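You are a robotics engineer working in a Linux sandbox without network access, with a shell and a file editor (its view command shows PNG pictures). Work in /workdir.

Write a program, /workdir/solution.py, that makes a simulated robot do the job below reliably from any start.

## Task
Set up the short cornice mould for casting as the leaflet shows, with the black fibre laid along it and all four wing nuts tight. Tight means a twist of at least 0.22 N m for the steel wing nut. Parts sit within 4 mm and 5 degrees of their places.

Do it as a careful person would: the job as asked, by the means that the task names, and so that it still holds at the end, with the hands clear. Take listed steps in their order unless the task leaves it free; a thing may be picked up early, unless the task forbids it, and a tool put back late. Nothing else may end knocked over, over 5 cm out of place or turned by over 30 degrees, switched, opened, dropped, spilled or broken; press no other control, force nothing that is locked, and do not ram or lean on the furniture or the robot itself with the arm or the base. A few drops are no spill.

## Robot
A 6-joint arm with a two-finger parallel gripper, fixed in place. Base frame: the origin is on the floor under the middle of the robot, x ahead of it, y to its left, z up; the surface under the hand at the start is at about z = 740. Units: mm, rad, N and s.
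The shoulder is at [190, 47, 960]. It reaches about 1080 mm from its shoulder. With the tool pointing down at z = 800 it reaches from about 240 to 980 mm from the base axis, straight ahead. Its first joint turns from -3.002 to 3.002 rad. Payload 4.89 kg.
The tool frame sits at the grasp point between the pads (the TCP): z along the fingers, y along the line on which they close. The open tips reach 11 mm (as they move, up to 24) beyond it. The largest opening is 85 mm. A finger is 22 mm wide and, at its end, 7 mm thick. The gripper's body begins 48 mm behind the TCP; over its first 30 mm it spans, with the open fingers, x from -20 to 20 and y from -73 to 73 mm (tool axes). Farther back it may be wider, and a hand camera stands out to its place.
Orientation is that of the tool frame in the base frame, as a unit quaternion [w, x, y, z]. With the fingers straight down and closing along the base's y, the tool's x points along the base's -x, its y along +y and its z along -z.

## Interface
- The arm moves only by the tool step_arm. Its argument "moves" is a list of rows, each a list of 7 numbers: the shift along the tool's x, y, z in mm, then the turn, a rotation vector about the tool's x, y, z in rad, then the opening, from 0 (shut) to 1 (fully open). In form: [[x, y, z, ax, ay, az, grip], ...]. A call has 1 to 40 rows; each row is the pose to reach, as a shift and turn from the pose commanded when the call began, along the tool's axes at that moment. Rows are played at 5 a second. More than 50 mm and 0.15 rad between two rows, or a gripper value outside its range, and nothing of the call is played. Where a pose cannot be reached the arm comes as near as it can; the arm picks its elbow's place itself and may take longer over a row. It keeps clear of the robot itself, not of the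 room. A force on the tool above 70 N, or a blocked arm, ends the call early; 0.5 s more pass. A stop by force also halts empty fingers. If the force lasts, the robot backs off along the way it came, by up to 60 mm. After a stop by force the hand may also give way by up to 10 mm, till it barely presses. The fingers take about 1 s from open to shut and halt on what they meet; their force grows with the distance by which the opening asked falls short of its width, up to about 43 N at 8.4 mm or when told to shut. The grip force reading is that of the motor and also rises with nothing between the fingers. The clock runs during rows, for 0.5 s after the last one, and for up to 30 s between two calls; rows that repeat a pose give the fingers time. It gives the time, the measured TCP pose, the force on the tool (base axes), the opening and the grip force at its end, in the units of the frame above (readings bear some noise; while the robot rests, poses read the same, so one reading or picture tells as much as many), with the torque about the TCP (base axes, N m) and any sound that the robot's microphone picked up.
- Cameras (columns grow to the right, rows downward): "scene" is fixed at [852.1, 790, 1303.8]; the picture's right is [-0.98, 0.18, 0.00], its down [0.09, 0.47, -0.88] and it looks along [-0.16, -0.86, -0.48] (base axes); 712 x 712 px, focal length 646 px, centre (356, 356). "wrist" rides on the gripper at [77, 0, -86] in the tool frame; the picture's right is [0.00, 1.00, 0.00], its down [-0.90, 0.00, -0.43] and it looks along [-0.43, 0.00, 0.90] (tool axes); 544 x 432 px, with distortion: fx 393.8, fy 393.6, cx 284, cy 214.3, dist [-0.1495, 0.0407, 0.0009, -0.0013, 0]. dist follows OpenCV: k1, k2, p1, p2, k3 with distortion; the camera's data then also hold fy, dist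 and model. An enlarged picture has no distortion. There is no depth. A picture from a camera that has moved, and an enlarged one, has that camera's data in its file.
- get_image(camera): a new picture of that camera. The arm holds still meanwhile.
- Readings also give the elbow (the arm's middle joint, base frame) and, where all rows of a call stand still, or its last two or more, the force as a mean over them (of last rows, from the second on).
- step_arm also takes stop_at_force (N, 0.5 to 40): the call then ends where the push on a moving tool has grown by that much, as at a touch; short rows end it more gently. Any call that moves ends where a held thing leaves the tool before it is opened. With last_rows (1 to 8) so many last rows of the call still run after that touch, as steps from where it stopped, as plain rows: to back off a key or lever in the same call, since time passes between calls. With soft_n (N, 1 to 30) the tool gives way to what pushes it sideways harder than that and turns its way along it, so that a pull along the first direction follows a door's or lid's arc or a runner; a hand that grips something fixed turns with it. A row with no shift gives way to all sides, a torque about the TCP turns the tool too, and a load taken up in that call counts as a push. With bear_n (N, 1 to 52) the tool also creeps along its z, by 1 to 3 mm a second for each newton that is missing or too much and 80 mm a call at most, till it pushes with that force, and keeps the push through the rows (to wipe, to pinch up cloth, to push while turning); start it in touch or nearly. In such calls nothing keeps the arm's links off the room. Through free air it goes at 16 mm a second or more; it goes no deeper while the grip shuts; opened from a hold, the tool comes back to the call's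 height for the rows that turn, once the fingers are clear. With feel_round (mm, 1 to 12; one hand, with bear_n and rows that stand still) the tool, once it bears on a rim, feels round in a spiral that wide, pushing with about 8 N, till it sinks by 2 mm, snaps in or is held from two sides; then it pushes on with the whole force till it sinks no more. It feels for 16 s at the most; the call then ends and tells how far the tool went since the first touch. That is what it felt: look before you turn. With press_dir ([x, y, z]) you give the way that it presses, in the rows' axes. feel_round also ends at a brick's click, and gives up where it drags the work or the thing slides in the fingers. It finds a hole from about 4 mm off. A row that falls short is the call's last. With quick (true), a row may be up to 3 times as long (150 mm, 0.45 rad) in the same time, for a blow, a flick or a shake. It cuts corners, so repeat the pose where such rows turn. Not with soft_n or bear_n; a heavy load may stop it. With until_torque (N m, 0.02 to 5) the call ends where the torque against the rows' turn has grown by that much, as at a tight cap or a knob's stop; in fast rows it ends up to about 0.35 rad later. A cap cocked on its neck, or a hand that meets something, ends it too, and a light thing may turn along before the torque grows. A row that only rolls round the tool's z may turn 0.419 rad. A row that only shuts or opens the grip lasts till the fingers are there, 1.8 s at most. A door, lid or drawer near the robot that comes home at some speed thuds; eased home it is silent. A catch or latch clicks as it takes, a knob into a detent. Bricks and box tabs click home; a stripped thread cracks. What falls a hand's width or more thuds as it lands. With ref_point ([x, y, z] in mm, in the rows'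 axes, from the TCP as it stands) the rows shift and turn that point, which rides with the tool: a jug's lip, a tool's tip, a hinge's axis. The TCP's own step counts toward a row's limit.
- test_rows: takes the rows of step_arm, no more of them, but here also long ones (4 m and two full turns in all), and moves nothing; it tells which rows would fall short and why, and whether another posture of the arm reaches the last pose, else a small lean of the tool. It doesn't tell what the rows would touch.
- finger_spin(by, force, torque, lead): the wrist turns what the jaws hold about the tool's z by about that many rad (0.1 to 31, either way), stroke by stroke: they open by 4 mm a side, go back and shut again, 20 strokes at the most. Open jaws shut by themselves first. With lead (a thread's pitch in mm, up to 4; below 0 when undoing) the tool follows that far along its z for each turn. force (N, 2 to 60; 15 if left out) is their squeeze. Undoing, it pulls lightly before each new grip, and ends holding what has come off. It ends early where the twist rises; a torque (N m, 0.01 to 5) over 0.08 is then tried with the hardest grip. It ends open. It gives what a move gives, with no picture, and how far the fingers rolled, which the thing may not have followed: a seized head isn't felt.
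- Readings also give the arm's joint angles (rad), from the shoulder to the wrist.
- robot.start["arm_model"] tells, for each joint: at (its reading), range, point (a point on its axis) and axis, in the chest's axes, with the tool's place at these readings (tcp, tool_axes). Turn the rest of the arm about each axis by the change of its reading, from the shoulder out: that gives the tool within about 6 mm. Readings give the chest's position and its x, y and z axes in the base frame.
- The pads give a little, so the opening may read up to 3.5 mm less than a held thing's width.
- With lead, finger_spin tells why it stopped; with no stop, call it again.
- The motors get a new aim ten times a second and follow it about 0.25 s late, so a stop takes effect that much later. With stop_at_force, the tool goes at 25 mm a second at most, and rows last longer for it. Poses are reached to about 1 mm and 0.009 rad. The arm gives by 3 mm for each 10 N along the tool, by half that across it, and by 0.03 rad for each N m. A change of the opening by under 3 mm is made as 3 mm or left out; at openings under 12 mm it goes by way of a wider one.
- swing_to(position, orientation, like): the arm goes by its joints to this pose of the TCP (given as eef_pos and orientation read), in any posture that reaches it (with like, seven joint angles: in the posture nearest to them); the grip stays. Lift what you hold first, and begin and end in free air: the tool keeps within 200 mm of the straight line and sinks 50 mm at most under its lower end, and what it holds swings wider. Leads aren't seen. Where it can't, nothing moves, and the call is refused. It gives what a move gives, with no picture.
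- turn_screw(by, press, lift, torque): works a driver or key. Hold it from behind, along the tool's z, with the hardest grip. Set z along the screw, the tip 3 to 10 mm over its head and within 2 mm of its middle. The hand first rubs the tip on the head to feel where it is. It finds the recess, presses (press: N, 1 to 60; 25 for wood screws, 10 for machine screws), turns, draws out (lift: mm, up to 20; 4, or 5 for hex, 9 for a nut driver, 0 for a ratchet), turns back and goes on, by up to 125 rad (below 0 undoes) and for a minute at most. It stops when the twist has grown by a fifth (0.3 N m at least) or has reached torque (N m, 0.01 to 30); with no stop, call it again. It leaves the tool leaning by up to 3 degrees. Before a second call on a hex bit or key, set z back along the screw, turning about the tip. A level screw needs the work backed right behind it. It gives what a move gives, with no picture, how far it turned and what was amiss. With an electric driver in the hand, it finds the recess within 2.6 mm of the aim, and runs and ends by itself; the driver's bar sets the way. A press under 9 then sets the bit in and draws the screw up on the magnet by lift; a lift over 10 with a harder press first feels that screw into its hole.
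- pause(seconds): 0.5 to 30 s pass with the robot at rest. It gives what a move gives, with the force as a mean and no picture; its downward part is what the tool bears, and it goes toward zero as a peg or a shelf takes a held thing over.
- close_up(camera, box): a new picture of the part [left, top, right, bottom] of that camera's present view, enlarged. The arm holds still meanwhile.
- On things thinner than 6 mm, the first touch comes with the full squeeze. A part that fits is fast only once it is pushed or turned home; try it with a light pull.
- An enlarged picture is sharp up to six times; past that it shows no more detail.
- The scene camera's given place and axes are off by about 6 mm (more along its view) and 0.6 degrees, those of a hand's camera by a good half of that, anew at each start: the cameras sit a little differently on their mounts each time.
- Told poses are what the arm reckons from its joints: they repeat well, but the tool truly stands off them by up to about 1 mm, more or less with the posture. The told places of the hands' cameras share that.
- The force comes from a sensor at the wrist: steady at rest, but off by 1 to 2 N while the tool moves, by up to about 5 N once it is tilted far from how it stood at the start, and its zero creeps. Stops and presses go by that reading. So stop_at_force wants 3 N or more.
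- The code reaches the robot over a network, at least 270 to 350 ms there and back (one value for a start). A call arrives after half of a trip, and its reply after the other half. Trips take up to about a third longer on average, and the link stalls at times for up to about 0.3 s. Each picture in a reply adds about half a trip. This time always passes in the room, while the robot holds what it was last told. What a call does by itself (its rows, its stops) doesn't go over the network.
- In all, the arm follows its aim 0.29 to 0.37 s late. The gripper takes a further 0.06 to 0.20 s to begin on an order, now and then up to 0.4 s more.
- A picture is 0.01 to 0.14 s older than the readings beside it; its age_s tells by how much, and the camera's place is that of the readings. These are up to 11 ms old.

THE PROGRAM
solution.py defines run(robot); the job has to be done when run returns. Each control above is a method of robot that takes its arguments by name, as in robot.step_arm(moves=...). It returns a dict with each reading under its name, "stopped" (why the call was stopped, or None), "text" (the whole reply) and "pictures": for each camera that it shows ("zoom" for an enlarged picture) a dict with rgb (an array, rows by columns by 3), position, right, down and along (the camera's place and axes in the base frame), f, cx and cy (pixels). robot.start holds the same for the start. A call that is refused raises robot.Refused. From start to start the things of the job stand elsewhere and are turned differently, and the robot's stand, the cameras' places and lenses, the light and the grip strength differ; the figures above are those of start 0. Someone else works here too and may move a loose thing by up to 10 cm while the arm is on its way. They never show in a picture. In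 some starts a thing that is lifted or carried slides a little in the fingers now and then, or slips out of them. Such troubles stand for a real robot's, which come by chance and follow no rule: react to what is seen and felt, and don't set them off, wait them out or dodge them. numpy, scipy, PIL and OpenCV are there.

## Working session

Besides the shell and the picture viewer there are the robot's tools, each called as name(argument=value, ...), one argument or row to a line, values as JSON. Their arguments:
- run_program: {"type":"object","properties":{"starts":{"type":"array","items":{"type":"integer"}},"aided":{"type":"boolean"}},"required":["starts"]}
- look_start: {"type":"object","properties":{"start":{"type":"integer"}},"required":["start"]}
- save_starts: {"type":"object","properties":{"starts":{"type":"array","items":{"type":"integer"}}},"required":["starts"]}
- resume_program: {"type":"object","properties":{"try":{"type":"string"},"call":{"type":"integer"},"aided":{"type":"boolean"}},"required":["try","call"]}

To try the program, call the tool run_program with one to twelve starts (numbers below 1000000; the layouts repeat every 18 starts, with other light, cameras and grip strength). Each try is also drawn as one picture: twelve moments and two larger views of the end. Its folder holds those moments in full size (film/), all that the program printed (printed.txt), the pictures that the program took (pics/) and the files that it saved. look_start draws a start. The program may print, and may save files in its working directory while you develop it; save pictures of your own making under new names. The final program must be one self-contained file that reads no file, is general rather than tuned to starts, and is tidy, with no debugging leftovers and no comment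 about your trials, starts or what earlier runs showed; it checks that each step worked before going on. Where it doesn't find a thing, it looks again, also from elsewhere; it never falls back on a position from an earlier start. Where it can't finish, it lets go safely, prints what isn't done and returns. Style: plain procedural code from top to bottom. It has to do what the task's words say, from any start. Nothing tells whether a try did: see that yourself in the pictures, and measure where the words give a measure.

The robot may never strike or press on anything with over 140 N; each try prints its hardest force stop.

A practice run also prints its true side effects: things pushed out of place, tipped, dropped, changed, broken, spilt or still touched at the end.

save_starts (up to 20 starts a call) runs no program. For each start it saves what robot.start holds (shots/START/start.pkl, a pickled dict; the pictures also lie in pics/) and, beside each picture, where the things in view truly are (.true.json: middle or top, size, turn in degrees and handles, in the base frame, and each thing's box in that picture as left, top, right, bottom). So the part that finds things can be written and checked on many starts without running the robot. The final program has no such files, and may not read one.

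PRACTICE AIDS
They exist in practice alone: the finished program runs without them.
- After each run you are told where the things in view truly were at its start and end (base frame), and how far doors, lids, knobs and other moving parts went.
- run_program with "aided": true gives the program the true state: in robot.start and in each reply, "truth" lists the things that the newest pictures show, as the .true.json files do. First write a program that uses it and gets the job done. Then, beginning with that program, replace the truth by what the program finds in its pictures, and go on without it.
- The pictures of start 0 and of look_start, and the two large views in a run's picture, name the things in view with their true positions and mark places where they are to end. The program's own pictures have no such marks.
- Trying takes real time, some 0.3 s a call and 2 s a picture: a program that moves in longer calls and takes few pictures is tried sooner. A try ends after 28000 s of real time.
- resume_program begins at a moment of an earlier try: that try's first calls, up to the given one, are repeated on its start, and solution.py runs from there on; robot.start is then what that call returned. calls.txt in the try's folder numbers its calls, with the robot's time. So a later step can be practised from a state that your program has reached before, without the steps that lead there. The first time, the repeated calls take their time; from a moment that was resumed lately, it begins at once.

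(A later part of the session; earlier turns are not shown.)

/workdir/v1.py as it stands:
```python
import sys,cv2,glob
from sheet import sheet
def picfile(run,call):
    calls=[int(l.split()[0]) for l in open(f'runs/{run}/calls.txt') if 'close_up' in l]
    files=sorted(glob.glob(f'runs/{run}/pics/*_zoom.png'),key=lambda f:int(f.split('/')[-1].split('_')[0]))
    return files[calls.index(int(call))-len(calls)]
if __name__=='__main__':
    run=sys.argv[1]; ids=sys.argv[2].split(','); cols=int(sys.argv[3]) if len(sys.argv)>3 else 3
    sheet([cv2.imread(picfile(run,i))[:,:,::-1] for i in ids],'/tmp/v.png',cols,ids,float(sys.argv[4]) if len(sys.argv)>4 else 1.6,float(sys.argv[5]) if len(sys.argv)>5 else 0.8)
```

```bash
cd /workdir && cat src/h_look.py src/j_nut.py
```

```text
# ---------------------------------------------------------------- looking round

SURE = {"rack": 0.45, "rule": 0.4, "lath": 0.42, "bridge": 0.35, "stop": 0.3, "wad": 0.62, "pin": 0.4, "nut": 0.65}


def new_thing(cell, kind, pose):
    thing = SimpleNamespace(kind=kind, pose=pose, placed=False, odd=False, examined=False, misses=[])
    cell.things.append(thing)
    return thing


def forget(cell, thing):
    cell.things = [other for other in cell.things if other is not thing]


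def middle(thing):
    boxes = SHAPES[thing.kind]["boxes"]
    return carry(thing.pose, (boxes.min((0, 1)) + boxes.max((0, 1))) / 2)


def outer_points(thing):
    return carry(thing.pose, corners(SHAPES[thing.kind]["boxes"]).reshape(-1, 3))


def visit(cell, target, distance, roll=None, lean=None):
    """Take the hand camera to where it sees a point; returns whether it got there."""
    tool = vantage(cell, target, distance, roll, lean)
    return tool is not None and travel(cell, tool, None if cell.held else 85)


def find_bed(cell):
    """Find the bed, and use it to learn how the hand camera really sits on its mount."""
    picture = cell.robot.start["pictures"]["scene"]
    spots = [pose[:3, 3] for _, _, pose in bed_guesses(as_view(picture, camera_frame(picture)))]
    spots += [cell.pivots[0] * (1, 1, 0) + turn(EZ * yaw) @ point(680, 0, TABLE) for yaw in (0, -0.7, 0.7, -1.4, 1.4)]
    for spot in spots:
        if visit(cell, spot, 520):
            first = look(cell)
            _, share, pose = bed_guesses(first)[0]
            if share > 0.76:
                break
    else:
        return False
    pose[2, 3] = TABLE + PLATE
    cell.bed = new_thing(cell, "bed", fit(SHAPES["bed"], pose, [first], (10, 10, 0, 0, 0, 0.1), (6, 3, 2))[0])
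    cell.berth = new_thing(cell, "berth", cell.bed.pose)
    stops = list(zip(np.linspace(-2.7, 2.7, 8), (0.35, -0.2, 0, 0.35, -0.2, 0.35, 0, -0.2), (0, 2, 3, 1, 2, 0, 1, 3)))
    wide, close = [], []
    for roll, lean, stud in stops[::-1] if cell.joints[5] > 0 else stops:
        ends = carry(cell.bed.pose, [STUDS[stud], STUDS[stud] * (1, 1, 0)])
        if visit(cell, ends[0], 190, roll, lean):
            wide.append(look(cell))
            close.append(look(cell, ends, 25))
    play_room = (4, 4, 6, 0.01, 0.01, 0.01)
    pose, _, rough = fit(SHAPES["bed"], cell.bed.pose, [first] + wide, (10, 10, 3, 0, 0, 0.1), (16, 10, 6, 3), (), play_room)
    views = [dict(view, eye=view["eye"] @ rough) for view in wide + close]
    cell.bed.pose, share, fine = fit(SHAPES["bed"], pose, views, (10, 10, 10, 0, 0, 0.1), (3, 2, 1, 0.6), (), play_room)
    cell.correction = rough @ fine
    cell.table = cell.bed.pose[2, 3] - PLATE
    print('bed', cell.bed.pose[:3, 3], np.degrees(heading(cell.bed.pose[:3, 0])), share, cell.correction[:3, 3])  #dbg
    return share > 0.7


def sweep(cell, nudge=0.0):
    """Pictures of the whole table."""
    views = []
    for x, y in ((-150, -150), (-450, -150), (-450, 130), (-170, 100), (170, 100), (450, 150), (450, -130), (150, -150)):
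        if visit(cell, carry(cell.bed.pose, (x + nudge, y + nudge, -PLATE)), 400):
            views.append(look(cell))
        if y == 100 and visit(cell, carry(cell.bed.pose, (0.6 * x, 230, 120)), 380, lean=-0.2):
            views.append(look(cell))
    return views


def gather(cell, views, grid):
    """Find whatever is still missing; returns whether all things are known."""
    for kind, count in COUNTS.items():
        while sum(thing.kind == kind for thing in cell.things) < count:
            score, share, pose = find(cell, kind, views, grid)
            print('  found', kind, round(float(score), 2), round(float(share), 2), (inverse(cell.bed.pose) @ pose)[:3, 3], 'up', pose[2, :3])  #dbg
            if score < SURE[kind] or share < 0.45:
                break
            new_thing(cell, kind, pose)
    return all(sum(thing.kind == kind for thing in cell.things) == count for kind, count in COUNTS.items())


def whole_table(cell):
    return chart(cell.bed.pose @ shift(0, 40, -PLATE), (660, 340), 2)


def survey(cell):
    """Find the leaflet and every loose thing, looking again from elsewhere for any that is missing."""
    views = []
    for nudge in (0, 60, -60):
        views += sweep(cell, nudge)
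        cell.wood = wood_colour(cell.bed.pose, views)
        if cell.berth:
            pose, share = find_leaflet(cell, views)
            print('leaflet', (inverse(cell.bed.pose) @ pose)[:3, 3], share)  #dbg
            if share > 0.7:
                forget(cell, cell.berth)
                cell.berth = None
                new_thing(cell, "leaflet", pose)
        if gather(cell, views, whole_table(cell)):
            return


def orbit(cell, target, distance, points=None, margin=0):
    """Pictures of a spot from three sides, enlarged to some points if any are given."""
    rolls = (2.1, 0, -2.1) if cell.joints[5] > 0 else (-2.1, 0, 2.1)
    return [look(cell, points, margin) for roll in rolls if visit(cell, target, distance, roll, -0.2)]


def record_mould(cell):
    """Keep pictures of the mould, on which a wing nut that has fallen shows only as a change."""
    cell.before = [view for x in (-100, 100) for view in orbit(cell, carry(cell.bed.pose, (x, 0, 20)), 290)]


def mould_changes(cell, thing):
    views = [(look(cell), before) for before in cell.before if travel(cell, before["tool"], 85)]
    return [layer_of(view, novelty(view, before, cell.bed.pose[2, 3] + 25) * (0.3 + 0.7 * tint(cell, view, "nut")),
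                     masks(cell, ("nut",), thing)) for view, before in views]


def searches(cell, thing):
    """Layers and grids in which to look for a thing: near where it was, on the mould, and all over the table."""
    spot, alike = np.r_[middle(thing)[:2], cell.table], masks(cell, lookalikes(thing.kind), thing)
    known = masks(cell, SHAPES, thing) if thing.kind == "nut" else alike
    yield layers(cell, orbit(cell, spot, 380), thing.kind, known), chart(frame(spot), (280, 280), 2.5)
    if thing.kind == "nut" and cell.before:
        yield mould_changes(cell, thing), chart(cell.bed.pose @ shift(0, 0, -PLATE), (240, 140), 2.5)
    for nudge, left_out in ((0, known), (60, alike)):
        yield layers(cell, sweep(cell, nudge), thing.kind, left_out), whole_table(cell)


def look_again(cell, thing):
    """Find a thing anew that isn't where it was, or as it was; returns whether it was found."""
    print('  look again', thing.kind)  #dbg
    rise(cell)
    length, cell.relief = np.ptp(skin(thing.kind), axis=0).max(), relief(cell, thing)
    for stack, grid in searches(cell, thing):
        for guess, score in suspects(cell, thing, stack, grid) if stack else ():
            print('    suspect', (inverse(cell.bed.pose) @ guess)[:3, 3], round(float(score), 2))  #dbg
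            if score < 0.5:
                break
            points = carry(guess, skin(thing.kind))
            views = orbit(cell, points.mean(0), 170 + 0.5 * length, points, 15)
            close = layers(cell, views, thing.kind, masks(cell, lookalikes(thing.kind), thing))
            pose, share = recognise(cell, thing, guess, stack + close, views)
            print('    seen', round(share, 2), (inverse(cell.bed.pose) @ pose)[:3, 3], 'up', np.round(pose[2, :3], 2).tolist(), 'yaw', round(np.degrees(heading((inverse(cell.bed.pose) @ pose)[:3, 0]))))  #dbg
            if share > 0.55:
                thing.pose, thing.odd, thing.examined = levelled(thing.kind, pose), True, True
                return True
    forget(cell, thing)
    return False


def levelled(kind, pose):
    """The pose set straight, where it is nearly so."""
    up = pose[:3, np.argmax(abs(pose[2, :3]))]
    slant = np.cross(up * np.sign(up[2]), EZ)
    if np.linalg.norm(slant) > {"wad": 0.15, "nut": 0.06, "pin": 0.03}.get(kind, 0.012):
        return pose
    centre = frame(carry(pose, skin(kind).mean(0)))
    return centre @ frame(axes=turn(slant)) @ inverse(centre) @ pose


def rise(cell):
    """Lift the hand, and what it holds, above all that stands on the table."""
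    height, others = max(0, cell.table + CRUISE + 10 - lowest(carried(cell, cell.aim, cell.width))), surroundings(cell)
    while height < 120 and gap(carried(cell, moved(cell.aim, height * EZ), cell.width), others) < 10:
        height += 10
    if height > 1:
        go(cell, above(cell, cell.aim, height), step=25)


def presence(cell, thing, view):
    """How far a picture shows a thing's colour where it should be; None if that spot is out of sight."""
    boxes = SHAPES[thing.kind]["boxes"]
    shares = np.linspace(0.15, 0.85, 9)[:, None, None]
    centres, lengths = boxes.mean(1), (boxes[:, 1] - boxes[:, 0]) * EX
    points = carry(thing.pose, (centres + (shares - 0.5) * lengths).reshape(-1, 3))
    pixels, depth = project(view, points)
    seen = in_picture(view, pixels, 4) & (depth > 30)
    for pose, solid, grow in view["blockers"] + blockers(cell, thing):
        back = inverse(pose)
        seen &= ~hidden(carry(back, view["eye"][:3, 3]), carry(back, points), solid, grow + 1)
    if seen.sum() < max(4, 0.2 * len(points)):
        return None
    blur = int(4 * view["f"] / depth.mean()) + 1
    return sample(cv2.dilate(tint(cell, view, thing.kind), np.ones((blur, blur))), pixels[seen]).mean()


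def strays(cell, view, target):
    """The loose things round a target that a picture shows not to be where they were."""
    near = [thing for thing in cell.things if thing.kind in COUNTS and not thing.placed and not thing.examined
            and gap(solids(thing.pose, SHAPES[thing.kind]["boxes"]), solids(frame(middle(target)), box(1, 1, 1)[None]), 200) < 170]
    levels = [(presence(cell, thing, view), thing) for thing in near]
    print('    presence', [(t.kind, round(float(v), 2)) for v, t in levels if v is not None and v < 0.6])  #dbg
    return [thing for level, thing in levels if level is not None and level < 0.25]


def refit(cell, thing, views):
    """Measure a thing that lies loose; returns whether the pictures show it as it was."""
    pose, share = settle(cell, thing.kind, thing.pose, views, (6, 3, 2, 1), thing)
    if thing.kind == "pin":
        free, better, _ = fit(SHAPES["pin"], thing.pose, views, (3, 3, 3, 0.1, 0.1, 0.1), (5, 3, 2, 1), blockers(cell, thing))
        if better > share + 0.08:
            pose, share = free, better
    print('    refit', thing.kind, round(share, 2), (inverse(thing.pose) @ pose)[:3, 3], 1000 * turn_of(inverse(thing.pose) @ pose))  #dbg
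    if share > (0.65 if thing.kind == "wad" else 0.79):
        thing.pose = pose
        return True
    return thing.examined and share > 0.4 and apart(pose, thing.pose)[0] < 3


def sight_held(cell, view):
    """The pose in which a picture shows the held thing, which may have slid or swung between the pads."""
    thing, closing = cell.held, abs(cell.grasp[:3, 1])
    form = SHAPES[thing.kind]
    if thing.kind == "wad" and closing[1] > 0.9:
        form = dict(form, body=form["body"] * (1, min(1, (cell.width + 2.5) / 42), 1))
    expected = cell.tool @ inverse(cell.grasp)
    expected = moved(expected, cell.depth_error * unit(expected[:3, 3] - view["eye"][:3, 3]))
    give = np.r_[0.6 + 4 * (1 - closing), 0.015 + 0.1 * closing + 0.15 * EZ * (thing.kind == "wad")]
    pose, share, _ = fit(form, expected, [view], give * 0.4, (2, 1, 0.6))
    pads = cell.tool @ shift(0, 0, tip(cell.width) - 10)
    for swing, reach in ((0, 4), (0, 9), (-0.12, 6), (0.12, 6), (-0.25, 6), (0.25, 6), (-0.4, 6), (0.4, 6)):
        if share < 0.85:
            start = pads @ spin(EY, swing) @ inverse(pads) @ expected
            slid, better, _ = fit(form, start, [view], give, (reach, reach * 0.6, 2, 1, 0.6))
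            if better > share + 0.07:
                pose, share = slid, better
    print('    in hand', thing.kind, round(share, 2), (inverse(expected) @ pose)[:3, 3], 1000 * turn_of(inverse(expected) @ pose), 'w', cell.width)  #dbg
    if apart(pose, expected)[0] > 2.6 or apart(pose, expected)[1] > 0.05: print('    SLID', thing.kind, cell.robot.n, round(share, 2), (pose - expected)[:3, 3], 1000 * turn_of(inverse(expected) @ pose))  #dbg
    return pose if share > 0.45 else expected


def learn_depth(cell):
    """One picture tells a small thing's distance poorly: learn its error while the thing still rests."""
    cell.depth_error = 0.0
    if cell.held.kind in ("nut", "pin", "wad"):
        view = look(cell, outer_points(cell.held), 14)
        eye, resting_at = view["eye"][:3, 3], (cell.tool @ inverse(cell.grasp))[:3, 3]
        for _ in range(2):
            cell.depth_error = np.linalg.norm(sight_held(cell, view)[:3, 3] - eye) - np.linalg.norm(resting_at - eye)
        print('    depth error', cell.depth_error)  #dbg


def measure_grasp(cell, view=None):
    """Measure how the thing sits in the fingers."""
    thing = cell.held
    view = view or look(cell, outer_points(thing), 14)
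    pose = sight_held(cell, view)
    thing.pose = moved(pose, -cell.depth_error * unit(pose[:3, 3] - view["eye"][:3, 3]))
    cell.grasp = inverse(thing.pose) @ cell.tool

# ---------------------------------------------------------------- wing nuts

LEAD, WRIST_END, WING_GRIP, SNUG, TIGHT = 1.25, 2.8, 10.3, 0.15, 0.38


def nut_goals(cell, place, thing):
    """A nut that lies is first stood on a side rule; one that stands goes on its stud."""
    if not stands_up(thing):
        return stands(cell)
    return [(0, moved(seat(cell, place), (STUD_TOP - RULE_TOP) * EZ) @ spin(EZ, yaw)) for yaw in np.arange(4) * np.pi / 2]


def on_axis(cell, spot, roll):
    """The tool straight down at a spot, with the wrist at a given angle."""
    joints = solve(cell, frame(spot) @ DOWN, 0)
    return frame(spot) @ DOWN @ spin(EZ, roll - joints[5])


def roll_by(cell, angle, sink=0.0, step=0.4, **options):
    """Roll the tool about its axis (above zero tightens) while it sinks."""
    count = int(np.ceil(abs(angle) / step))
    poses = [moved(cell.aim @ spin(EZ, angle * k / count), -sink * k / count * EZ) for k in range(1, count + 1)]
    done = True
    for first in range(0, count, int(3 / step)):
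        done = done and play(cell, poses[first:first + int(3 / step)], **options)
    return done


def start_thread(cell, place):
    """Set the held nut on its stud and turn it till it has caught; returns whether it has."""
    top = moved(seat(cell, place), (STUD_TOP - RULE_TOP) * EZ)
    goal = on_axis(cell, carry(top, cell.grasp[2, 3] * EZ), -WRIST_END) @ inverse(cell.grasp)
    goal = frame(top[:3, 3]) @ spin(EZ, heading(goal[:3, 0]))
    if not bring(cell, goal, 30):
        return False
    for attempt in range(4):
        go(cell, moved(goal, 6 * EZ) @ cell.grasp, step=12)
        if not holding(cell):
            return False
        aside = 0.7 * bool(attempt) * turn(EZ * 2.1 * attempt) @ EX
        trim(cell, moved(goal, 6 * EZ + aside) @ cell.grasp, inverse(cell.grasp)[:3, 3])
        print('    nut over', (inverse(top) @ cell.tool @ inverse(cell.grasp))[:3, 3], 'j6', cell.joints[5])  #dbg
        free = cell.force
        lower(cell, goal, -4, 3)
        play(cell, [moved(cell.aim, -EZ)] * 3)
        print('    pressed', height_over(cell, goal), cell.force - free)  #dbg
        if roll_by(cell, 2 * WRIST_END, 2 * WRIST_END * LEAD / (2 * np.pi), 0.13, until_torque=0.2):
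            play(cell, [cell.aim] * 2)
            print('    turned', (inverse(top) @ cell.tool @ inverse(cell.grasp))[:3, 3], cell.force - free, cell.moment)  #dbg
            for lift in (2, 1, 1):
                play(cell, [moved(cell.aim, lift * EZ)] * 3)
                print('    pull', height_over(cell, goal), cell.force - free)  #dbg
                if free[2] - cell.force[2] > 2.5:
                    play(cell, [frame(cell.tool[:3, 3] - EZ, cell.aim[:3, :3])] * 2)
                    return True
        print('    not caught', cell.stopped)  #dbg
        roll_by(cell, -WRIST_END - cell.joints[5], -2, 0.13)
    rise(cell)
    return False


def grip_wings(cell, thing):
    """Roll the open hand back and shut it on the faces of a nut's wings, just over its boss."""
    lowest_roll = -WRIST_END + 0.1
    tool = moved(thing.pose @ DOWN, (WING_GRIP + tip(3)) * EZ)
    roll = lowest_roll + (solve(cell, tool, 0)[5] - lowest_roll) % np.pi
    play(cell, [cell.aim] * 3, 48)
    roll_by(cell, roll - cell.joints[5])
    trim(cell, frame(tool[:3, 3], cell.aim[:3, :3]))
    cell.untwisted = cell.moment[2]
    for _ in range(4):
        play(cell, [cell.aim] * 2, 0)
        print('    wings', cell.width, 'j6', round(cell.joints[5], 2), 'tips', round(cell.tool[2, 3] - tip(3) - thing.pose[2, 3], 1), cell.force, cell.moment)  #dbg
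        if 1.5 < cell.width < 6:
            return True
        change = EZ if cell.width >= 6 else -2 * EZ
        jaws(cell, 22)
        play(cell, [moved(cell.aim, change)] * 2)
        thing.pose = moved(thing.pose, 0.7 * change)
    return False


def see_nut(cell, thing):
    """Measure how high a nut sits on its stud and how it is turned; returns whether it is there."""
    view = look(cell, outer_points(thing), 10)
    fits = [fit(SHAPES["nut"], thing.pose @ spin(EZ, yaw), [view], (0.5, 0.5, 1, 0, 0, 0.3), (3, 2, 1, 0.6))
            for yaw in np.arange(8) * np.pi / 8]
    pose, share, _ = max(fits, key=lambda option: option[1])
    print('    see nut', round(share, 2), (inverse(thing.pose) @ pose)[:3, 3], 1000 * turn_of(inverse(thing.pose) @ pose))  #dbg
    if share > 0.5:
        thing.pose = frame(np.r_[thing.pose[:2, 3], pose[2, 3]], pose[:3, :3])
    return share > 0.5


def tighten(cell, zero):
    """Turn on in small steps till the twist is reached or the grip gives; returns the greatest twist."""
    twist = most = cell.moment[2] - zero
    while most - 0.1 < twist < TIGHT and cell.joints[5] < WRIST_END + 0.12 and 1.5 < cell.width < 7:
        play(cell, [cell.aim @ spin(EZ, np.clip(0.6 * (TIGHT - twist), 0.04, 0.12))] * 2)
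        twist = cell.moment[2] - zero
        most = max(most, twist)
        print('      tighten', round(twist, 3), round(cell.joints[5], 2), cell.width)  #dbg
    return most


def run_down(cell, place, thing):
    """Turn a nut down its stud, half a turn at a time, and tighten it; returns whether it is tight."""
    home, snug = seat(cell, place)[:3, 3], False
    for _ in range(16):
        if not grip_wings(cell, thing):
            return False
        zero, roll = cell.untwisted, cell.joints[5]
        stopped = not roll_by(cell, WRIST_END - roll, 0, 0.1 if snug else 0.25, until_torque=SNUG)
        twist = tighten(cell, zero) if snug and stopped else 0.0
        snug, turned = stopped, cell.joints[5] - roll
        thing.pose = thing.pose @ spin(EZ, -turned)
        thing.pose[2, 3] = max(home[2], thing.pose[2, 3] - turned * LEAD / (2 * np.pi))
        print('    stroke', round(turned, 2), 'z', round(thing.pose[2, 3] - home[2], 1), 'twist', round(cell.moment[2] - zero, 3), cell.force, snug)  #dbg
        if twist >= TIGHT - 0.06:
            return True
    return False


def screw_home(cell, place, thing):
    """Run a nut that has caught down its stud; returns whether it is tight and seen to sit on the rule."""
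    for _ in range(3):
        tight = run_down(cell, place, thing)
        play(cell, [cell.aim] * 3, 48)
        go(cell, moved(cell.aim, 35 * EZ), step=12)
        if not see_nut(cell, thing):
            return False
        if tight and thing.pose[2, 3] < seat(cell, place)[2, 3] + 2.5:
            return True
    return False


def fasten(cell, place):
    """Get a wing nut on to its stud and tight."""
    if not cell.before:
        record_mould(cell)
    for _ in range(8):
        if not take(cell, "nut", lambda thing: nut_goals(cell, place, thing)):
            return False
        thing = cell.held
        if not stands_up(thing):
            if set_down(cell, stands(cell)):
                spot = np.r_[thing.pose[:2, 3], cell.bed.pose[2, 3] + RULE_TOP]
                thing.pose, thing.odd = frame(spot) @ spin(EZ, heading(thing.pose[:3, 0])), True
        elif start_thread(cell, place):
            spot = seat(cell, place)[:3, 3] + (STUD_TOP - RULE_TOP - 1.1) * EZ
            thing.pose = frame(spot) @ spin(EZ, heading((cell.tool @ inverse(cell.grasp))[:3, 0]))
            cell.held, thing.placed, place.thing = None, True, thing
            return screw_home(cell, place, thing)
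        if cell.held:
            park(cell)
    return False
```

```bash
cd /workdir && cat src/i_handle.py src/k_run.py x_dev.py
```

```text
# ---------------------------------------------------------------- picking and placing

WAD_GRIP = 27.0


def pick(cell, plan):
    """Take a thing as planned and lift it; returns whether it is in the hand."""
    thing, grasp = plan.thing, plan.grasp
    print('  pick', thing.kind, 'cost', round(plan.cost, 1), 'at', (inverse(cell.bed.pose) @ thing.pose)[:3, 3], 'open', plan.opening, 'lean', round(grasp.lean, 2), 'G', grasp.pose[:3, 3], grasp.pose[:3, 2])  #dbg
    planned, views = thing.pose, []
    if thing.kind == "pin" and visit(cell, middle(thing), 200, lean=-0.25):
        views = [look(cell, outer_points(thing), 12)] * 2
    hover, _ = approach(cell, thing, closing_pose(cell, thing, grasp), plan.opening)
    if not travel(cell, hover, plan.opening):
        return retire(cell, thing)
    wide = look(cell)
    lost = strays(cell, wide, thing)
    if not lost and not refit(cell, thing, views + [wide if thing.kind in ("rule", "lath") else look(cell, outer_points(thing))]):
        lost = [thing]
    for other in lost:
        look_again(cell, other)
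    if lost or apart(planned, thing.pose)[1] > 0.3:
        return False
    tool = closing_pose(cell, thing, grasp)
    hover, near = approach(cell, thing, tool, plan.opening)
    if not go(cell, near, step=20):
        return retire(cell, thing)
    trim(cell, near, (0, 0, 40))
    arrived = go(cell, moved(cell.aim, tool[:3, 3] - near[:3, 3]), stop_at_force=5)
    print('    down', arrived, (inverse(tool) @ cell.tool)[:3, 3], cell.force)  #dbg
    if not arrived and apart(cell.tool, tool)[0] > 2.5:
        thing.misses.append(tool)
        go(cell, near)
        return retire(cell, thing)
    jaws(cell, WAD_GRIP if thing.kind == "wad" and not grasp.rough else 0)
    print('    shut', cell.width, cell.squeeze, cell.force)  #dbg
    least = cell.opening + 2 if grasp.rough or thing.kind == "wad" else grasp.width - 6
    if not least < cell.width < grasp.width + (12 if grasp.rough else 4):
        thing.misses.append(tool)
        jaws(cell, plan.opening)
        go(cell, near)
        return retire(cell, thing)
    held = grasp.pose if grasp.lean else inverse(thing.pose) @ cell.tool
    cell.held, cell.gripped = thing, cell.width
    cell.grasp = held if grasp.rough else squared(held, grasp.pose)
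    learn_depth(cell)
    go(cell, moved(cell.aim, 15 * EZ), step=5)
    rise(cell)
    return holding(cell)


def squared(held, planned):
    """The grasp once the pads have centred the thing and turned it flat against them."""
    change = inverse(planned) @ held
    return planned @ frame(change[:3, 3] * (1, 0, 1), turn(turn_of(change) * EY))


def retire(cell, thing):
    """After a failed approach: find the thing anew."""
    print('    retire', cell.stopped)  #dbg
    look_again(cell, thing)
    return False


def gripping(cell):
    return cell.width > max(cell.gripped - 6, cell.opening + 1.5)


def holding(cell, view=None):
    """Check the grasp. A thing that has turned in the fingers is put down; one that has slipped out is looked for."""
    thing = cell.held
    thing.pose = cell.tool @ inverse(cell.grasp)
    if gripping(cell):
        measure_grasp(cell, view)
        return True
    jaws(cell, cell.opening)
    print('    LOST', thing.kind, cell.width, (inverse(cell.bed.pose) @ thing.pose)[:3, 3])  #dbg
    if cell.width > cell.opening + 2:
        cell.gripped = cell.width
        rise(cell)
        park(cell)
    else:
        cell.held, cell.shaken = None, True
        thing.pose = moved(thing.pose, EZ * (cell.table - outer_points(thing)[:, 2].min()))
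        look_again(cell, thing)
    return False


def bring(cell, goal, height):
    """Carry the held thing to a height over a goal; returns whether it is still in the hand."""
    for _ in range(3):
        tool = above(cell, goal @ cell.grasp, height)
        arrived = travel(cell, tool)
        if not holding(cell):
            return False
        if arrived:
            break
    return True


def let_go(cell, pose):
    """Open the fingers a little and draw them off a thing that rests at a pose."""
    thing = cell.held
    jaws(cell, cell.gripped + (13 if thing.kind == "wad" else 9))
    thing.pose, thing.examined, thing.misses, cell.held = pose, False, [], None
    hover, near = approach(cell, thing, cell.aim, cell.opening)
    play(cell, line(cell.aim, near, 10) + line(near, hover, 20) + [hover])


def set_down(cell, goals):
    """Put the held thing down at the best of some poses; returns whether it got there."""
    thing = cell.held
    choice = best_goal(cell, thing.kind, cell.grasp, cell.gripped, goals, surroundings(cell, floor=-3))
    if choice is None:
        return False
    goal = choice[1]
    if not bring(cell, goal, max(30, cell.table + CRUISE - lowest(solids(goal, SHAPES[thing.kind]["boxes"])))):
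        return False
    go(cell, moved(goal @ cell.grasp, 10 * EZ), step=15)
    if not holding(cell):
        return False
    if thing.kind in BARS:
        trim(cell, moved(goal @ cell.grasp, 6 * EZ))
    lower(cell, goal, 0.3, 3)
    let_go(cell, frame(np.r_[(cell.tool @ inverse(cell.grasp))[:2, 3], goal[2, 3]], goal[:3, :3]))
    return True


def park(cell):
    """Put the held thing on a free spot of the table, or, failing that, down where it is."""
    thing = cell.held
    parked = any(set_down(cell, goals) or not cell.held for goals in parking(cell, thing))
    if not parked:
        go(cell, moved(cell.aim, -250 * EZ), step=5, stop_at_force=4)
        let_go(cell, cell.tool @ inverse(cell.grasp))
    if not thing.examined and (thing.kind in ("nut", "pin") or not parked):
        look_again(cell, thing)


def fetch(cell, thing):
    """Carry a thing to where it is easier to take; returns whether there was a way to do that."""
    plan = next(filter(None, (plan_pick(cell, thing, goals, True) for goals in parking(cell, thing))), None)
    print('  fetch', thing.kind, bool(plan))  #dbg
    if plan and pick(cell, plan):
        park(cell)
    return plan is not None


def take(cell, kind, goals):
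    """Get a loose thing of a kind into the hand, held so that it can be let go at one of the goals.

    One that has been moved or dropped comes first, as it may lie in the way.
    """
    for _ in range(10):
        loose = [thing for thing in cell.things if thing.kind == kind and not thing.placed]
        if not loose:
            if not look_again(cell, new_thing(cell, kind, cell.bed.pose @ shift(0, 0, -PLATE))):
                return False
            continue
        for group in ([thing for thing in loose if thing.odd], loose):
            plans = [plan for plan in (plan_pick(cell, thing, goals(thing)) for thing in group) if plan]
            if plans and pick(cell, min(plans, key=lambda plan: plan.cost)):
                return True
            if plans or any(fetch(cell, thing) for thing in group):
                break
        else:
            return False
    return False


def align(cell, place, height):
    """Hold the thing at a height over its seat, as measured in one picture with what it is to rest on."""
    thing = cell.held
    for _ in range(2):
        tool = moved(seat(cell, place), height * EZ) @ cell.grasp
        go(cell, tool, step=15)
        thing.pose = cell.tool @ inverse(cell.grasp)
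        view = look(cell, np.vstack([outer_points(thing), carry(seat(cell, place), (0, 0, 20))]), 20)
        if not holding(cell, view):
            return False
        for under in [under.thing for under, _ in place.rests]:
            pose, share, _ = fit(SHAPES[under.kind], under.pose, [view], (0.4, 0.4, 0.2, 0, 0, 0.002), (1.5, 0.8), blockers(cell, under))
            print('    under', under.kind, round(share, 2), (inverse(under.pose) @ pose)[:3, 3])  #dbg
            if share > 0.6:
                under.pose = pose
        distance, angle = apart(tool, moved(seat(cell, place), height * EZ) @ cell.grasp)
        if distance < 2 and angle < 0.02:
            break
    trim(cell, moved(seat(cell, place), height * EZ) @ cell.grasp, inverse(cell.grasp)[:3, 3])
    print('    aligned', (inverse(seat(cell, place)) @ cell.tool @ inverse(cell.grasp))[:3, 3], 1000 * turn_of(inverse(seat(cell, place)) @ cell.tool @ inverse(cell.grasp)))  #dbg
    return True


def height_over(cell, goal):
    return (cell.tool @ inverse(cell.grasp))[2, 3] - goal[2, 3]


def lower(cell, goal, height, force):
    """Lower the held thing till it is at a height over a goal, or touches; returns how high it then is."""
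    go(cell, moved(cell.aim, (height - height_over(cell, goal)) * EZ), step=2.5, stop_at_force=force)
    print('    lower', height, (inverse(goal) @ cell.tool @ inverse(cell.grasp))[:3, 3], cell.force, cell.moment, bool(cell.stopped))  #dbg
    return height_over(cell, goal)


def insert(cell, place):
    """Put the held thing into its seat; returns whether it was let go there."""
    thing, entry = cell.held, ENTRY[place.kind]
    choice = best_goal(cell, thing.kind, cell.grasp, cell.gripped, variants(thing.kind, seat(cell, place)), surroundings(cell))
    if choice is None:
        return False
    cell.grasp = inverse(seat(cell, place)) @ choice[1] @ cell.grasp
    if not bring(cell, seat(cell, place), entry + 35):
        return False
    for _ in range(3):
        if not align(cell, place, entry + 7):
            return False
        goal, upright = seat(cell, place), cell.aim[:3, :3]
        room = place_cost(cell, thing.kind, cell.grasp, cell.gripped, goal, surroundings(cell))
        if room is None:
            break
        height = lower(cell, goal, room[1] - 1.5 * (room[1] == 0), 3.5)
        if not gripping(cell):
            return holding(cell)
        if entry and height > max(entry - 5, room[1] + 2):
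            play(cell, [cell.aim] * 3, bear_n=6, feel_round=3, press_dir=(-cell.aim[2, :3]).tolist())
            print('    felt', (inverse(goal) @ cell.tool @ inverse(cell.grasp))[:3, 3], cell.force, cell.text[-300:].split('\n')[-1])  #dbg
            play(cell, [frame(cell.tool[:3, 3], upright)] * 2)
            if not holding(cell):
                return False
            height = max(carry(thing.pose, [x * EX for _, x in place.rests] + [0 * EX])[:, 2]) - goal[2, 3]
        if entry and room[1] + 2 < height < entry - 3:
            height = lower(cell, goal, room[1], 7)
        if not entry or height < max(room[1] + 2.5, entry - 25):
            let_go(cell, goal)
            return True
        go(cell, frame(cell.tool[:3, 3] + (entry + 7 - height) * EZ, upright), step=8)
    rise(cell)
    return False


def seated(cell, place, thing, distance=3.2, angle=0.06):
    error = inverse(cell.bed.pose @ place.pose) @ nearest_variant(thing.kind, thing.pose, cell.bed.pose @ place.pose)
    return np.linalg.norm(error[:3, 3]) < distance and abs(heading(error[:3, 0])) < angle and error[2, 2] > 0.98


def inspect(cell, place, thing):
    """Measure a thing at its place; returns whether it sits there."""
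    thing.pose = nearest_variant(thing.kind, thing.pose, cell.bed.pose @ place.pose)
    views = [look(cell, outer_points(thing), 15)]
    if visit(cell, middle(thing), 300 if thing.kind in ("rule", "lath") else 190, lean=0.3):
        views.append(look(cell, outer_points(thing), 15))
    give = (3, 3, 1, 0.1, 0.05, 0.1) if thing.kind == "wad" else (3, 1.5, 0.4, 0.01, 0.002, 0.01)
    pose, share, _ = fit(SHAPES[thing.kind], thing.pose, views, give, (5, 3, 2, 1), blockers(cell, thing))
    error = inverse(cell.bed.pose @ place.pose) @ pose  #dbg
    print('    inspect', place.name, round(share, 2), error[:3, 3], np.degrees(turn_of(error)))  #dbg
    if share > 0.7:
        thing.pose = grooved(cell, pose, views, thing) if thing.kind == "rule" else pose
    elif look_again(cell, thing):
        thing.pose = nearest_variant(thing.kind, thing.pose, cell.bed.pose @ place.pose)
    else:
        return False
    return seated(cell, place, thing)


def fill(cell, place):
    """Get a thing to its place, trying again where that fails."""
    for _ in range(6):
        if not take(cell, place.kind, lambda thing: variants(place.kind, seat(cell, place))):
            return False
        thing = cell.held
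        if not insert(cell, place) and cell.held:
            park(cell)
        elif seated(cell, place, thing, 6, 0.1) and inspect(cell, place, thing):
            thing.placed, place.thing = True, thing
            return True
        thing.odd = True
    return False

# ---------------------------------------------------------------- the job

def hemmed_in(cell, places):
    """The loose things that could no longer be taken when their turn comes."""
    later, stuck = SimpleNamespace(**vars(cell)), []
    kinds = list(dict.fromkeys(place.kind for place in places))
    for step, kind in enumerate(kinds):
        built = [SimpleNamespace(kind=place.kind, pose=cell.bed.pose @ place.pose) for place in places if place.kind in kinds[:step]]
        for thing in [thing for thing in cell.things if thing.kind == kind]:
            later.things = built + [other for other in cell.things if other.kind not in kinds[:step + 1]]
            if plan_pick(later, thing) is None:
                stuck.append(thing)
    return stuck


def prepare(cell, places):
    if not find_bed(cell):
        return False
    survey(cell)
    for thing in hemmed_in(cell, places):
        fetch(cell, thing)
    return True


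def take_off(cell, place):
    """Take a part off the mould again; returns whether that worked."""
    thing = place.thing
    place.done = thing.placed = False
    for _ in range(3):
        if on_mould(cell, thing):
            fetch(cell, thing)
    return not on_mould(cell, thing)


def on_mould(cell, thing):
    known = any(other is thing for other in cell.things)
    return known and (abs(carry(inverse(cell.bed.pose), middle(thing))[:2]) < (200, 100)).all()


def dig_out(cell, places):
    """Get at a part that has fallen into the mould, by taking off what covers it; returns whether that worked."""
    covers = [place for place in places[::-1] if place.done and place.kind in ("pin", "bridge", "lath")]
    trial = SimpleNamespace(**vars(cell))
    for thing in [thing for thing in cell.things if thing.odd and not thing.placed and on_mould(cell, thing)]:
        for count in range(1, len(covers) + 1):
            trial.things = [other for other in cell.things if not any(other is place.thing for place in covers[:count])]
            if plan_pick(trial, thing, fetching=True):
                return all(take_off(cell, place) for place in covers[:count]) and fetch(cell, thing)
    return False


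def review(cell, places):
    """Check that the parts which merely lie on the mould are still in place; where not, they are to be laid anew."""
    cell.shaken = False
    for number, place in enumerate(places):
        if place.done and place.kind in ("wad", "lath") and not inspect(cell, place, place.thing):
            place.done = place.thing.placed = False
            place.thing.odd = True
            for later in places[:number:-1]:
                if later.done and later.kind != place.kind:
                    take_off(cell, later)


def build(cell, places):
    for _ in range(len(places) + 14):
        place = next((place for place in places if not place.done), None)
        if place is None:
            return
        checkpoint(cell, places, place)  #dbg
        place.done = fasten(cell, place) if place.kind == "nut" else fill(cell, place)
        if not place.done and not dig_out(cell, places):
            print('FAILED', place.name)  #dbg
            return
        if cell.shaken or all(place.done for place in places):
            review(cell, places)


def run(robot):
    cell, places = connect(robot), mould()
    if prepare(cell, places):
        build(cell, places)
    if cell.held:
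        park(cell)
    go(cell, above(cell, cell.aim, 120))
    missing = [place.name for place in places if not place.done]
    print("Not done: " + ", ".join(missing) if missing else "The mould is set up.")

# ---- dev wrapper
import pickle, os, json, time, traceback
np.set_printoptions(suppress=True, precision=1, linewidth=250)
class Proxy:
    def __init__(s, robot, n=0): s.r=robot; s.n=n; s.start=robot.start; s.Refused=robot.Refused; s.t=0
    def __getattr__(s, name):
        f=getattr(s.r,name)
        def call(**k):
            s.n+=1; r=f(**k); s.t=r.get('time_s',s.t)
            if name=='close_up': print('      [pic',s.n,']',end='')
            if r.get('stopped') and 'stop_at_force' not in k and 'until_torque' not in k: print('    STOPPED',s.n,r['stopped'])
            for l in r.get('text','').split('\n'):
                if 'sound' in l.lower() or 'heard' in l.lower() or 'thud' in l.lower(): print('    SOUND',s.n,l[:200])
            return r
        return call
CFG=json.load(open('/workdir/cfg.json'))
def save(cell,places,tag):
    r=cell.robot; cell.robot=None
    pickle.dump((cell,places,r.n),open(f'state_{r.n:04d}_{tag}.pkl','wb')); cell.robot=r
    print(f'== {tag} call {r.n} t={r.t:.0f} cpu={time.process_time():.0f}',flush=True)
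class Until(Exception): pass
def checkpoint(cell,places,place):
    save(cell,places,place.name.replace(' ','_')); DROP['place']=place.name
    if place.name==CFG.get('until'): raise Until
DROP={'rng':None,'left':None,'done':set(),'place':'', 'held':None}
_play=play
def play(cell, poses, opening=None, **options):
    if cell.held is not DROP['held']:
        DROP['held']=cell.held; DROP['left']=None
        if cell.held and DROP['place'] not in DROP['done'] and DROP['rng'].random()<CFG.get('drop',{}).get(cell.held.kind,0):
            DROP['left']=int(DROP['rng'].integers(*CFG.get('rows',(4,24))))
    if cell.held and DROP['left'] is not None and not options and opening is None:
        if DROP['left']<len(poses):
            k=DROP['left']; DROP['left']=None; DROP['done'].add(DROP['place']); was=cell.opening
            if k: _play(cell,poses[:k])
            print('    INJECT',cell.held.kind,(inverse(cell.bed.pose)@cell.tool@inverse(cell.grasp))[:3,3])
            _play(cell,[poses[k]]*2,min(85,cell.width+22)); _play(cell,[poses[k]]*3,was)
            return False
        DROP['left']-=len(poses)
    return _play(cell,poses,opening,**options)
_run=run; _connect=connect; _mould=mould; _prepare=prepare
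def run(robot):
    global connect,mould,prepare
    if CFG.get('state'):
        cell,places,n=pickle.load(open(CFG['state'],'rb')); cell.robot=Proxy(robot,n); note(cell,robot.start)
        connect=lambda r:cell; mould=lambda:places; prepare=lambda c,p:True
    if CFG.get('skip'):
        mould=lambda:[p for p in _mould() if p.kind not in CFG['skip']]
    DROP['rng']=np.random.default_rng(int(abs(sum(robot.start['eef_pos']))*10)+CFG.get('seed',0))
    import sys
    out=sys.stdout; sys.stdout=open('log.txt','w',buffering=1)
    try: _run(Proxy(robot))
    except Until: print('until')
    except Exception: print(traceback.format_exc())
    sys.stdout=out
    L=open('log.txt').read().split('\n')
    print('\n'.join(l.strip()[:60] for l in L[:-2] if any(k in l for k in ('LOST','Error','FAILED')))[-200:]); print(L[-2][:120])
```

```bash
cd /workdir && cat x21.py && cat t24.py && cat lg.sh && cat ed.py && python3 v1.py 031_start67 90,92,94; ls runs | tail -20
```

```text
_run2=run
def run(robot):
    cell,places,n=pickle.load(open(CFG['state'],'rb')); cell.robot=Proxy(robot,n); note(cell,robot.start); cell.aim=cell.tool
    np.set_printoptions(precision=2)
    place=places[2]; thing=place.thing; home=seat(cell,place)[:3,3]
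    def yawnow():
        play(cell,[cell.aim]*3,48); go(cell,frame(np.r_[home[:2],home[2]+70],cell.aim[:3,:3]),step=12)
        view=look(cell,outer_points(thing),10)
        fits=[fit(SHAPES["nut"],thing.pose@spin(EZ,y),[view],(0.5,0.5,1,0,0,0.3),(3,2,1,0.6)) for y in np.arange(8)*np.pi/8]
        pose,share,_=max(fits,key=lambda o:o[1]); d=wrap(heading(pose[:3,0])-heading(thing.pose[:3,0]),np.pi)
        thing.pose=frame(home)@spin(EZ,heading(pose[:3,0])); print(' nut turned',round(-d,2),round(share,2))
    def put(w,z,aside=0):
        tool=moved(thing.pose@DOWN,(z+tip(max(w,3)))*EZ); j=solve(cell,tool,0)[5]; roll=-1.5+(j+1.5)%np.pi
        roll_by(cell,roll-cell.joints[5]); jaws(cell,max(w,24) if w<17 else w)
        goal=frame(tool[:3,3],cell.aim[:3,:3])@shift(aside,0,0)
        trim(cell,moved(goal,20*EZ)); go(cell,moved(cell.aim,-20*EZ),step=8); trim(cell,goal); return cell.moment.copy(),cell.force.copy()
    def rot(a):
        c=frame(home); play(cell,[c@spin(EZ,-a)@inverse(c)@cell.aim]*2)
    def tw(m,f): return (cell.moment-m+np.cross((cell.tool[:3,3]-home)/1000,cell.force-f))[2]
    def loosen():
        m,f=put(19,4); roll_by(cell,-0.6,0,0.2); roll_by(cell,-0.9,0,0.1); print(' loosen',round(tw(m,f),2),cell.width,cell.stopped); roll_by(cell,0.4); yawnow()
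    def steps(m,f,n=24,limit=0.6):
        out=[]
        for k in range(n):
            rot(0.07); t=tw(m,f); out.append(f'{t:.2f}/{cell.width:.1f}/{np.linalg.norm(cell.force-f):.0f}'+('S' if cell.stopped else ''))
            if t>limit: break
        print('  ',*out)
    yawnow()
    for name in CFG['methods']:
        loosen(); print(name)
        if name=='fork': m,f=put(19,4); roll_by(cell,0.55,0,0.2); steps(m,f)
        if name=='fork24': m,f=put(24,5); roll_by(cell,0.7,0,0.2); steps(m,f)
        if name=='boss': m,f=put(14,3); roll_by(cell,0.3,0,0.2); jaws(cell,0); steps(m,f)
        if name=='single': m,f=put(3,10.5,9); jaws(cell,0); steps(m,f)
        if name=='thick': m,f=put(3,10.3); jaws(cell,0); steps(m,f,limit=0.55)
        yawnow()
from t13 import *
from collections import Counter
cell,places,n=state('031_start55','near_left_wing')
t=min([t for t in cell.things if t.kind=='nut'],key=lambda t:np.linalg.norm((inverse(cell.bed.pose)@t.pose)[:2,3]-(470,-136)))
for ang in (90,120,140,180):
  out=[]
  for yaw in range(0,360,45):
    t.pose=cell.bed.pose@shift(529,-78,0)@spin(EZ,np.radians(yaw))@spin(EX,np.radians(ang))
    pts=carry(t.pose,[(x,y,z) for x,z in WING for y in (-1.5,1.5)]+[(7.5*np.cos(a),7.5*np.sin(a),0) for a in np.arange(12)*np.pi/6]+[(6.2*np.cos(a),6.2*np.sin(a),9.4) for a in np.arange(12)*np.pi/6])
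    t.pose=moved(t.pose,EZ*(cell.table-pts[:,2].min()))
    p=plan_pick(cell,t,stands(cell))
    if p:
        tool=closing_pose(cell,t,p.grasp); x,_,z=carry(inverse(tool)@t.pose,WING_TIPS).T
        out.append(f'c{p.cost:.1f} t{np.degrees(np.arccos(min(1,-tool[2,2]))):.0f} b{11-abs(x).max():.1f}/{tip(41)-z.max():.1f}{"R" if p.grasp.rough else ""}')
    else: out.append('-')
  print(ang,*out,sep=' | ')
  G=grasps(t,False); print('   ',sorted(Counter(int(round(np.degrees(np.arccos(gr.pose[2,2])))) for gr in G).items()), tips_gap(t))
t.pose=cell.bed.pose@shift(529,-78,0)@spin(EZ,0)@spin(EX,np.radians(120))
pts=carry(t.pose,[(x,y,z) for x,z in WING for y in (-1.5,1.5)]+[(6.2*np.cos(a),6.2*np.sin(a),9.4) for a in np.arange(12)*np.pi/6])
t.pose=moved(t.pose,EZ*(cell.table-pts[:,2].min())); others=surroundings(cell,t,floor=-3)
for gr in grasps(t,False):
    if gr.pose[2,2]<0.2:
        tool=closing_pose(cell,t,gr); held=inverse(t.pose)@tool
        print(round(gr.cost,1),gr.pose[:3,3],gr.pose[:3,2],apart(held,gr.pose)[0],pick_cost(cell,t,tool,41,others[:-1]),clearance(cell,tool,41,slab(cell.table),solve(cell,tool)),bool(best_goal(cell,'nut',held,41,stands(cell),others)))
#!/bin/bash
# lg.sh run from to width : compact log
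sed -n "/${2:-.}/,/${3:-ZZZ}/p" /workdir/runs/$1/log.txt | sed 's/  *\[pic \([0-9]*\) \]/ #\1/g; s/stopped in row/row/; s/; the commanded.*one//; s/; the commanded.*got//; s/  */ /g' | grep -v -E "presence \[\]|under |depth error" | cut -c1-${4:-150}
def sub(f,a,b,n=1):
    f='/workdir/src/'+f if not f.startswith('/') else f
    s=open(f).read(); assert s.count(a)==n,(f,a,s.count(a)); open(f,'w').write(s.replace(a,b))
def func(f,name,text):
    "replace a top-level function"
    import re
    f='/workdir/src/'+f; s=open(f).read(); i=s.index(f'def {name}(')
    m=re.search(r'\n\n\n(?=\S)|\n\n(?=#)',s[i:]); j=i+m.start() if m else len(s.rstrip('\n'))
    open(f,'w').write(s[:i]+text.strip('\n')+s[j:])
029_start4
029_start5
029_start7
029_start8
030_start3
030_start4
030_start6
031_start54
031_start55
031_start60
031_start63
031_start64
031_start65
031_start66
031_start67
031_start68
031_start69
031_start70
031_start71
032_start55
```

View /tmp/v.png

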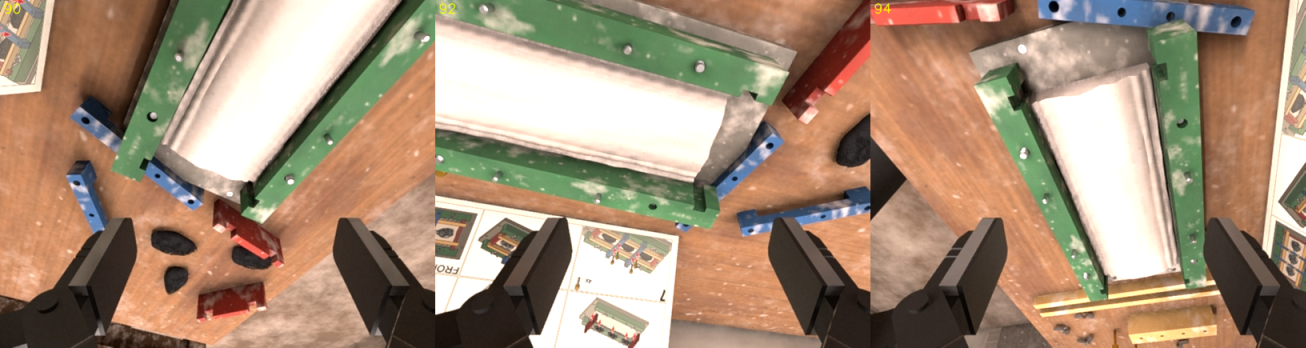

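```bash
cd /workdir && ./lg.sh 031_start67 "== far_side" "== near_side" 170 | head -40; cat runs/032_start55/printed.txt | head -40
```

```text
== far_side_rule call 46 t=66 cpu=23
 pick rule cost 1.8 at [ -14.4 -224.3 -17.7] open 50 lean 0.0 G [ 0. 0. 42.7] [ 0. 0. -1.]
 grooves [0.0, 0.0]
 refit rule 0.96 [ 0.2 0.4 -0.1] [-0.1 -0.2 1.7]
 down True [ 0.3 0.1 -0.1] [0. 0.3 0.1]
 shut 30.0 22.5 [0. 0.3 0.3]
 #55 in hand rule 0.98 [0.5 0.1 0.1] [-2.2 -0.5 -3.3] w 30.0
 #57 in hand rule 0.87 [0.8 0. 0.2] [0.2 1.2 0.3] w 30.0
 #59 in hand rule 0.9 [-0.3 -0. -0.2] [ 1. -5.7 0.2] w 30.0
 aligned [-0.3 -0.4 54.9] [-3.6 -1.4 3.4]
 lower -1.5 [-0. -0.1 8. ] [-0.4 -0.1 -2. ] [ 0.1 0. -0.1] True
 lower 0 [-0.1 -0.2 8. ] [ 0. 0.1 -2.3] [0.1 0.1 0. ] True
 #65 #67 inspect far side rule 0.75 [-2.8 -0.6 0.3] [ 0.2 -0. -0.1]
 grooves [1.0, 0.12]
== near_side_rule call 67 t=125 cpu=24
      [pic 207 ] nut turned -0.0 0.86
 loosen -0.03 19.5 None
      [pic 218 ] nut turned -0.88 0.82
fork
    STOPPED 242 stopped in row 2: the held thing left the tool; the commanded pose is now the measured one
   0.01/19.2/2 0.03/19.5/1 0.03/20.1/1 0.03/20.1/0 0.03/20.1/1 0.04/20.1/1 0.03/19.5/1 0.03/20.1/1 0.03/20.1/1 0.08/20.1/1 -0.01/18.9/0 0.05/19.5/1 -0.01/21.1/1 0.12/20.1/0 0.52/20.5/1 0.53/21.7/1S 0.59/20.8/2 0.68/20.8/1
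      [pic 247 ] nut turned 1.11 0.9
 loosen -0.05 19.5 None
      [pic 258 ] nut turned -0.88 0.83
boss
   0.03/14.3/1 0.04/13.9/1 0.02/13.9/1 0.02/13.9/1 0.02/13.9/1 0.03/13.9/1 0.09/13.9/1 0.13/13.9/1 0.20/13.9/1 0.26/14.3/1 0.35/14.3/1 0.47/14.3/1 0.49/14.9/1 0.51/14.9/1 0.59/15.2/1 0.67/15.2/2
      [pic 284 ] nut turned 0.91 0.87
 loosen -0.04 19.5 None
      [pic 296 ] nut turned -0.88 0.82
single
   0.02/3.7/1 0.03/3.7/1 0.01/3.7/1 0.02/3.7/1 0.06/3.7/1 0.14/3.7/2 0.19/4.0/3 0.25/4.0/4 0.29/4.7/6 0.27/5.3/6 0.32/5.6/8 0.34/5.9/9 0.35/6.5/10 0.40/6.8/13 0.41/7.1/14 0.43/7.8/16 0.44/8.1/16 0.49/8.4/19 0.53/8.4/22 0.53/8.7/24 0.52/8.1/25 0.55/7.8/29 0.56/7.8/30 0.52/6.8/32
      [pic 330 ] nut turned 0.75 0.97
 loosen -0.05 19.5 None
      [pic 341 ] nut turned -0.88 0.8
fork24
    STOPPED 360 stopped in row 2: the held thing left the tool; the commanded pose is now the measured one
   0.03/24.5/2 0.03/24.5/0 0.02/24.5/1 0.04/24.5/2 0.04/24.5/2 0.03/24.5/3 0.06/24.8/4 0.12/25.1/4 0.03/23.9/3 0.14/25.1/4 0.05/24.5/3 -0.00/32.9/1 0.06/24.8/2S 0.59/25.7/1 0.68/25.7/2
      [pic 365 ] nut turned 0.96 0.98
 loosen -0.04 19.5 None
      [pic 376 ] nut turned -0.87 0.83
thick
   0.04/3.1/1 0.03/3.1/1 0.03/3.1/0 0.03/3.1/1 0.05/3.7/1 0.12/3.7/0 0.18/3.7/2 0.26/3.7/0 0.34/3.7/1 0.43/4.3/0 0.46/5.3/0 0.47/5.9/1 0.51/6.8/1 0.56/7.8/1
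      [pic 400 ] nut turned 0.78 0.88
```

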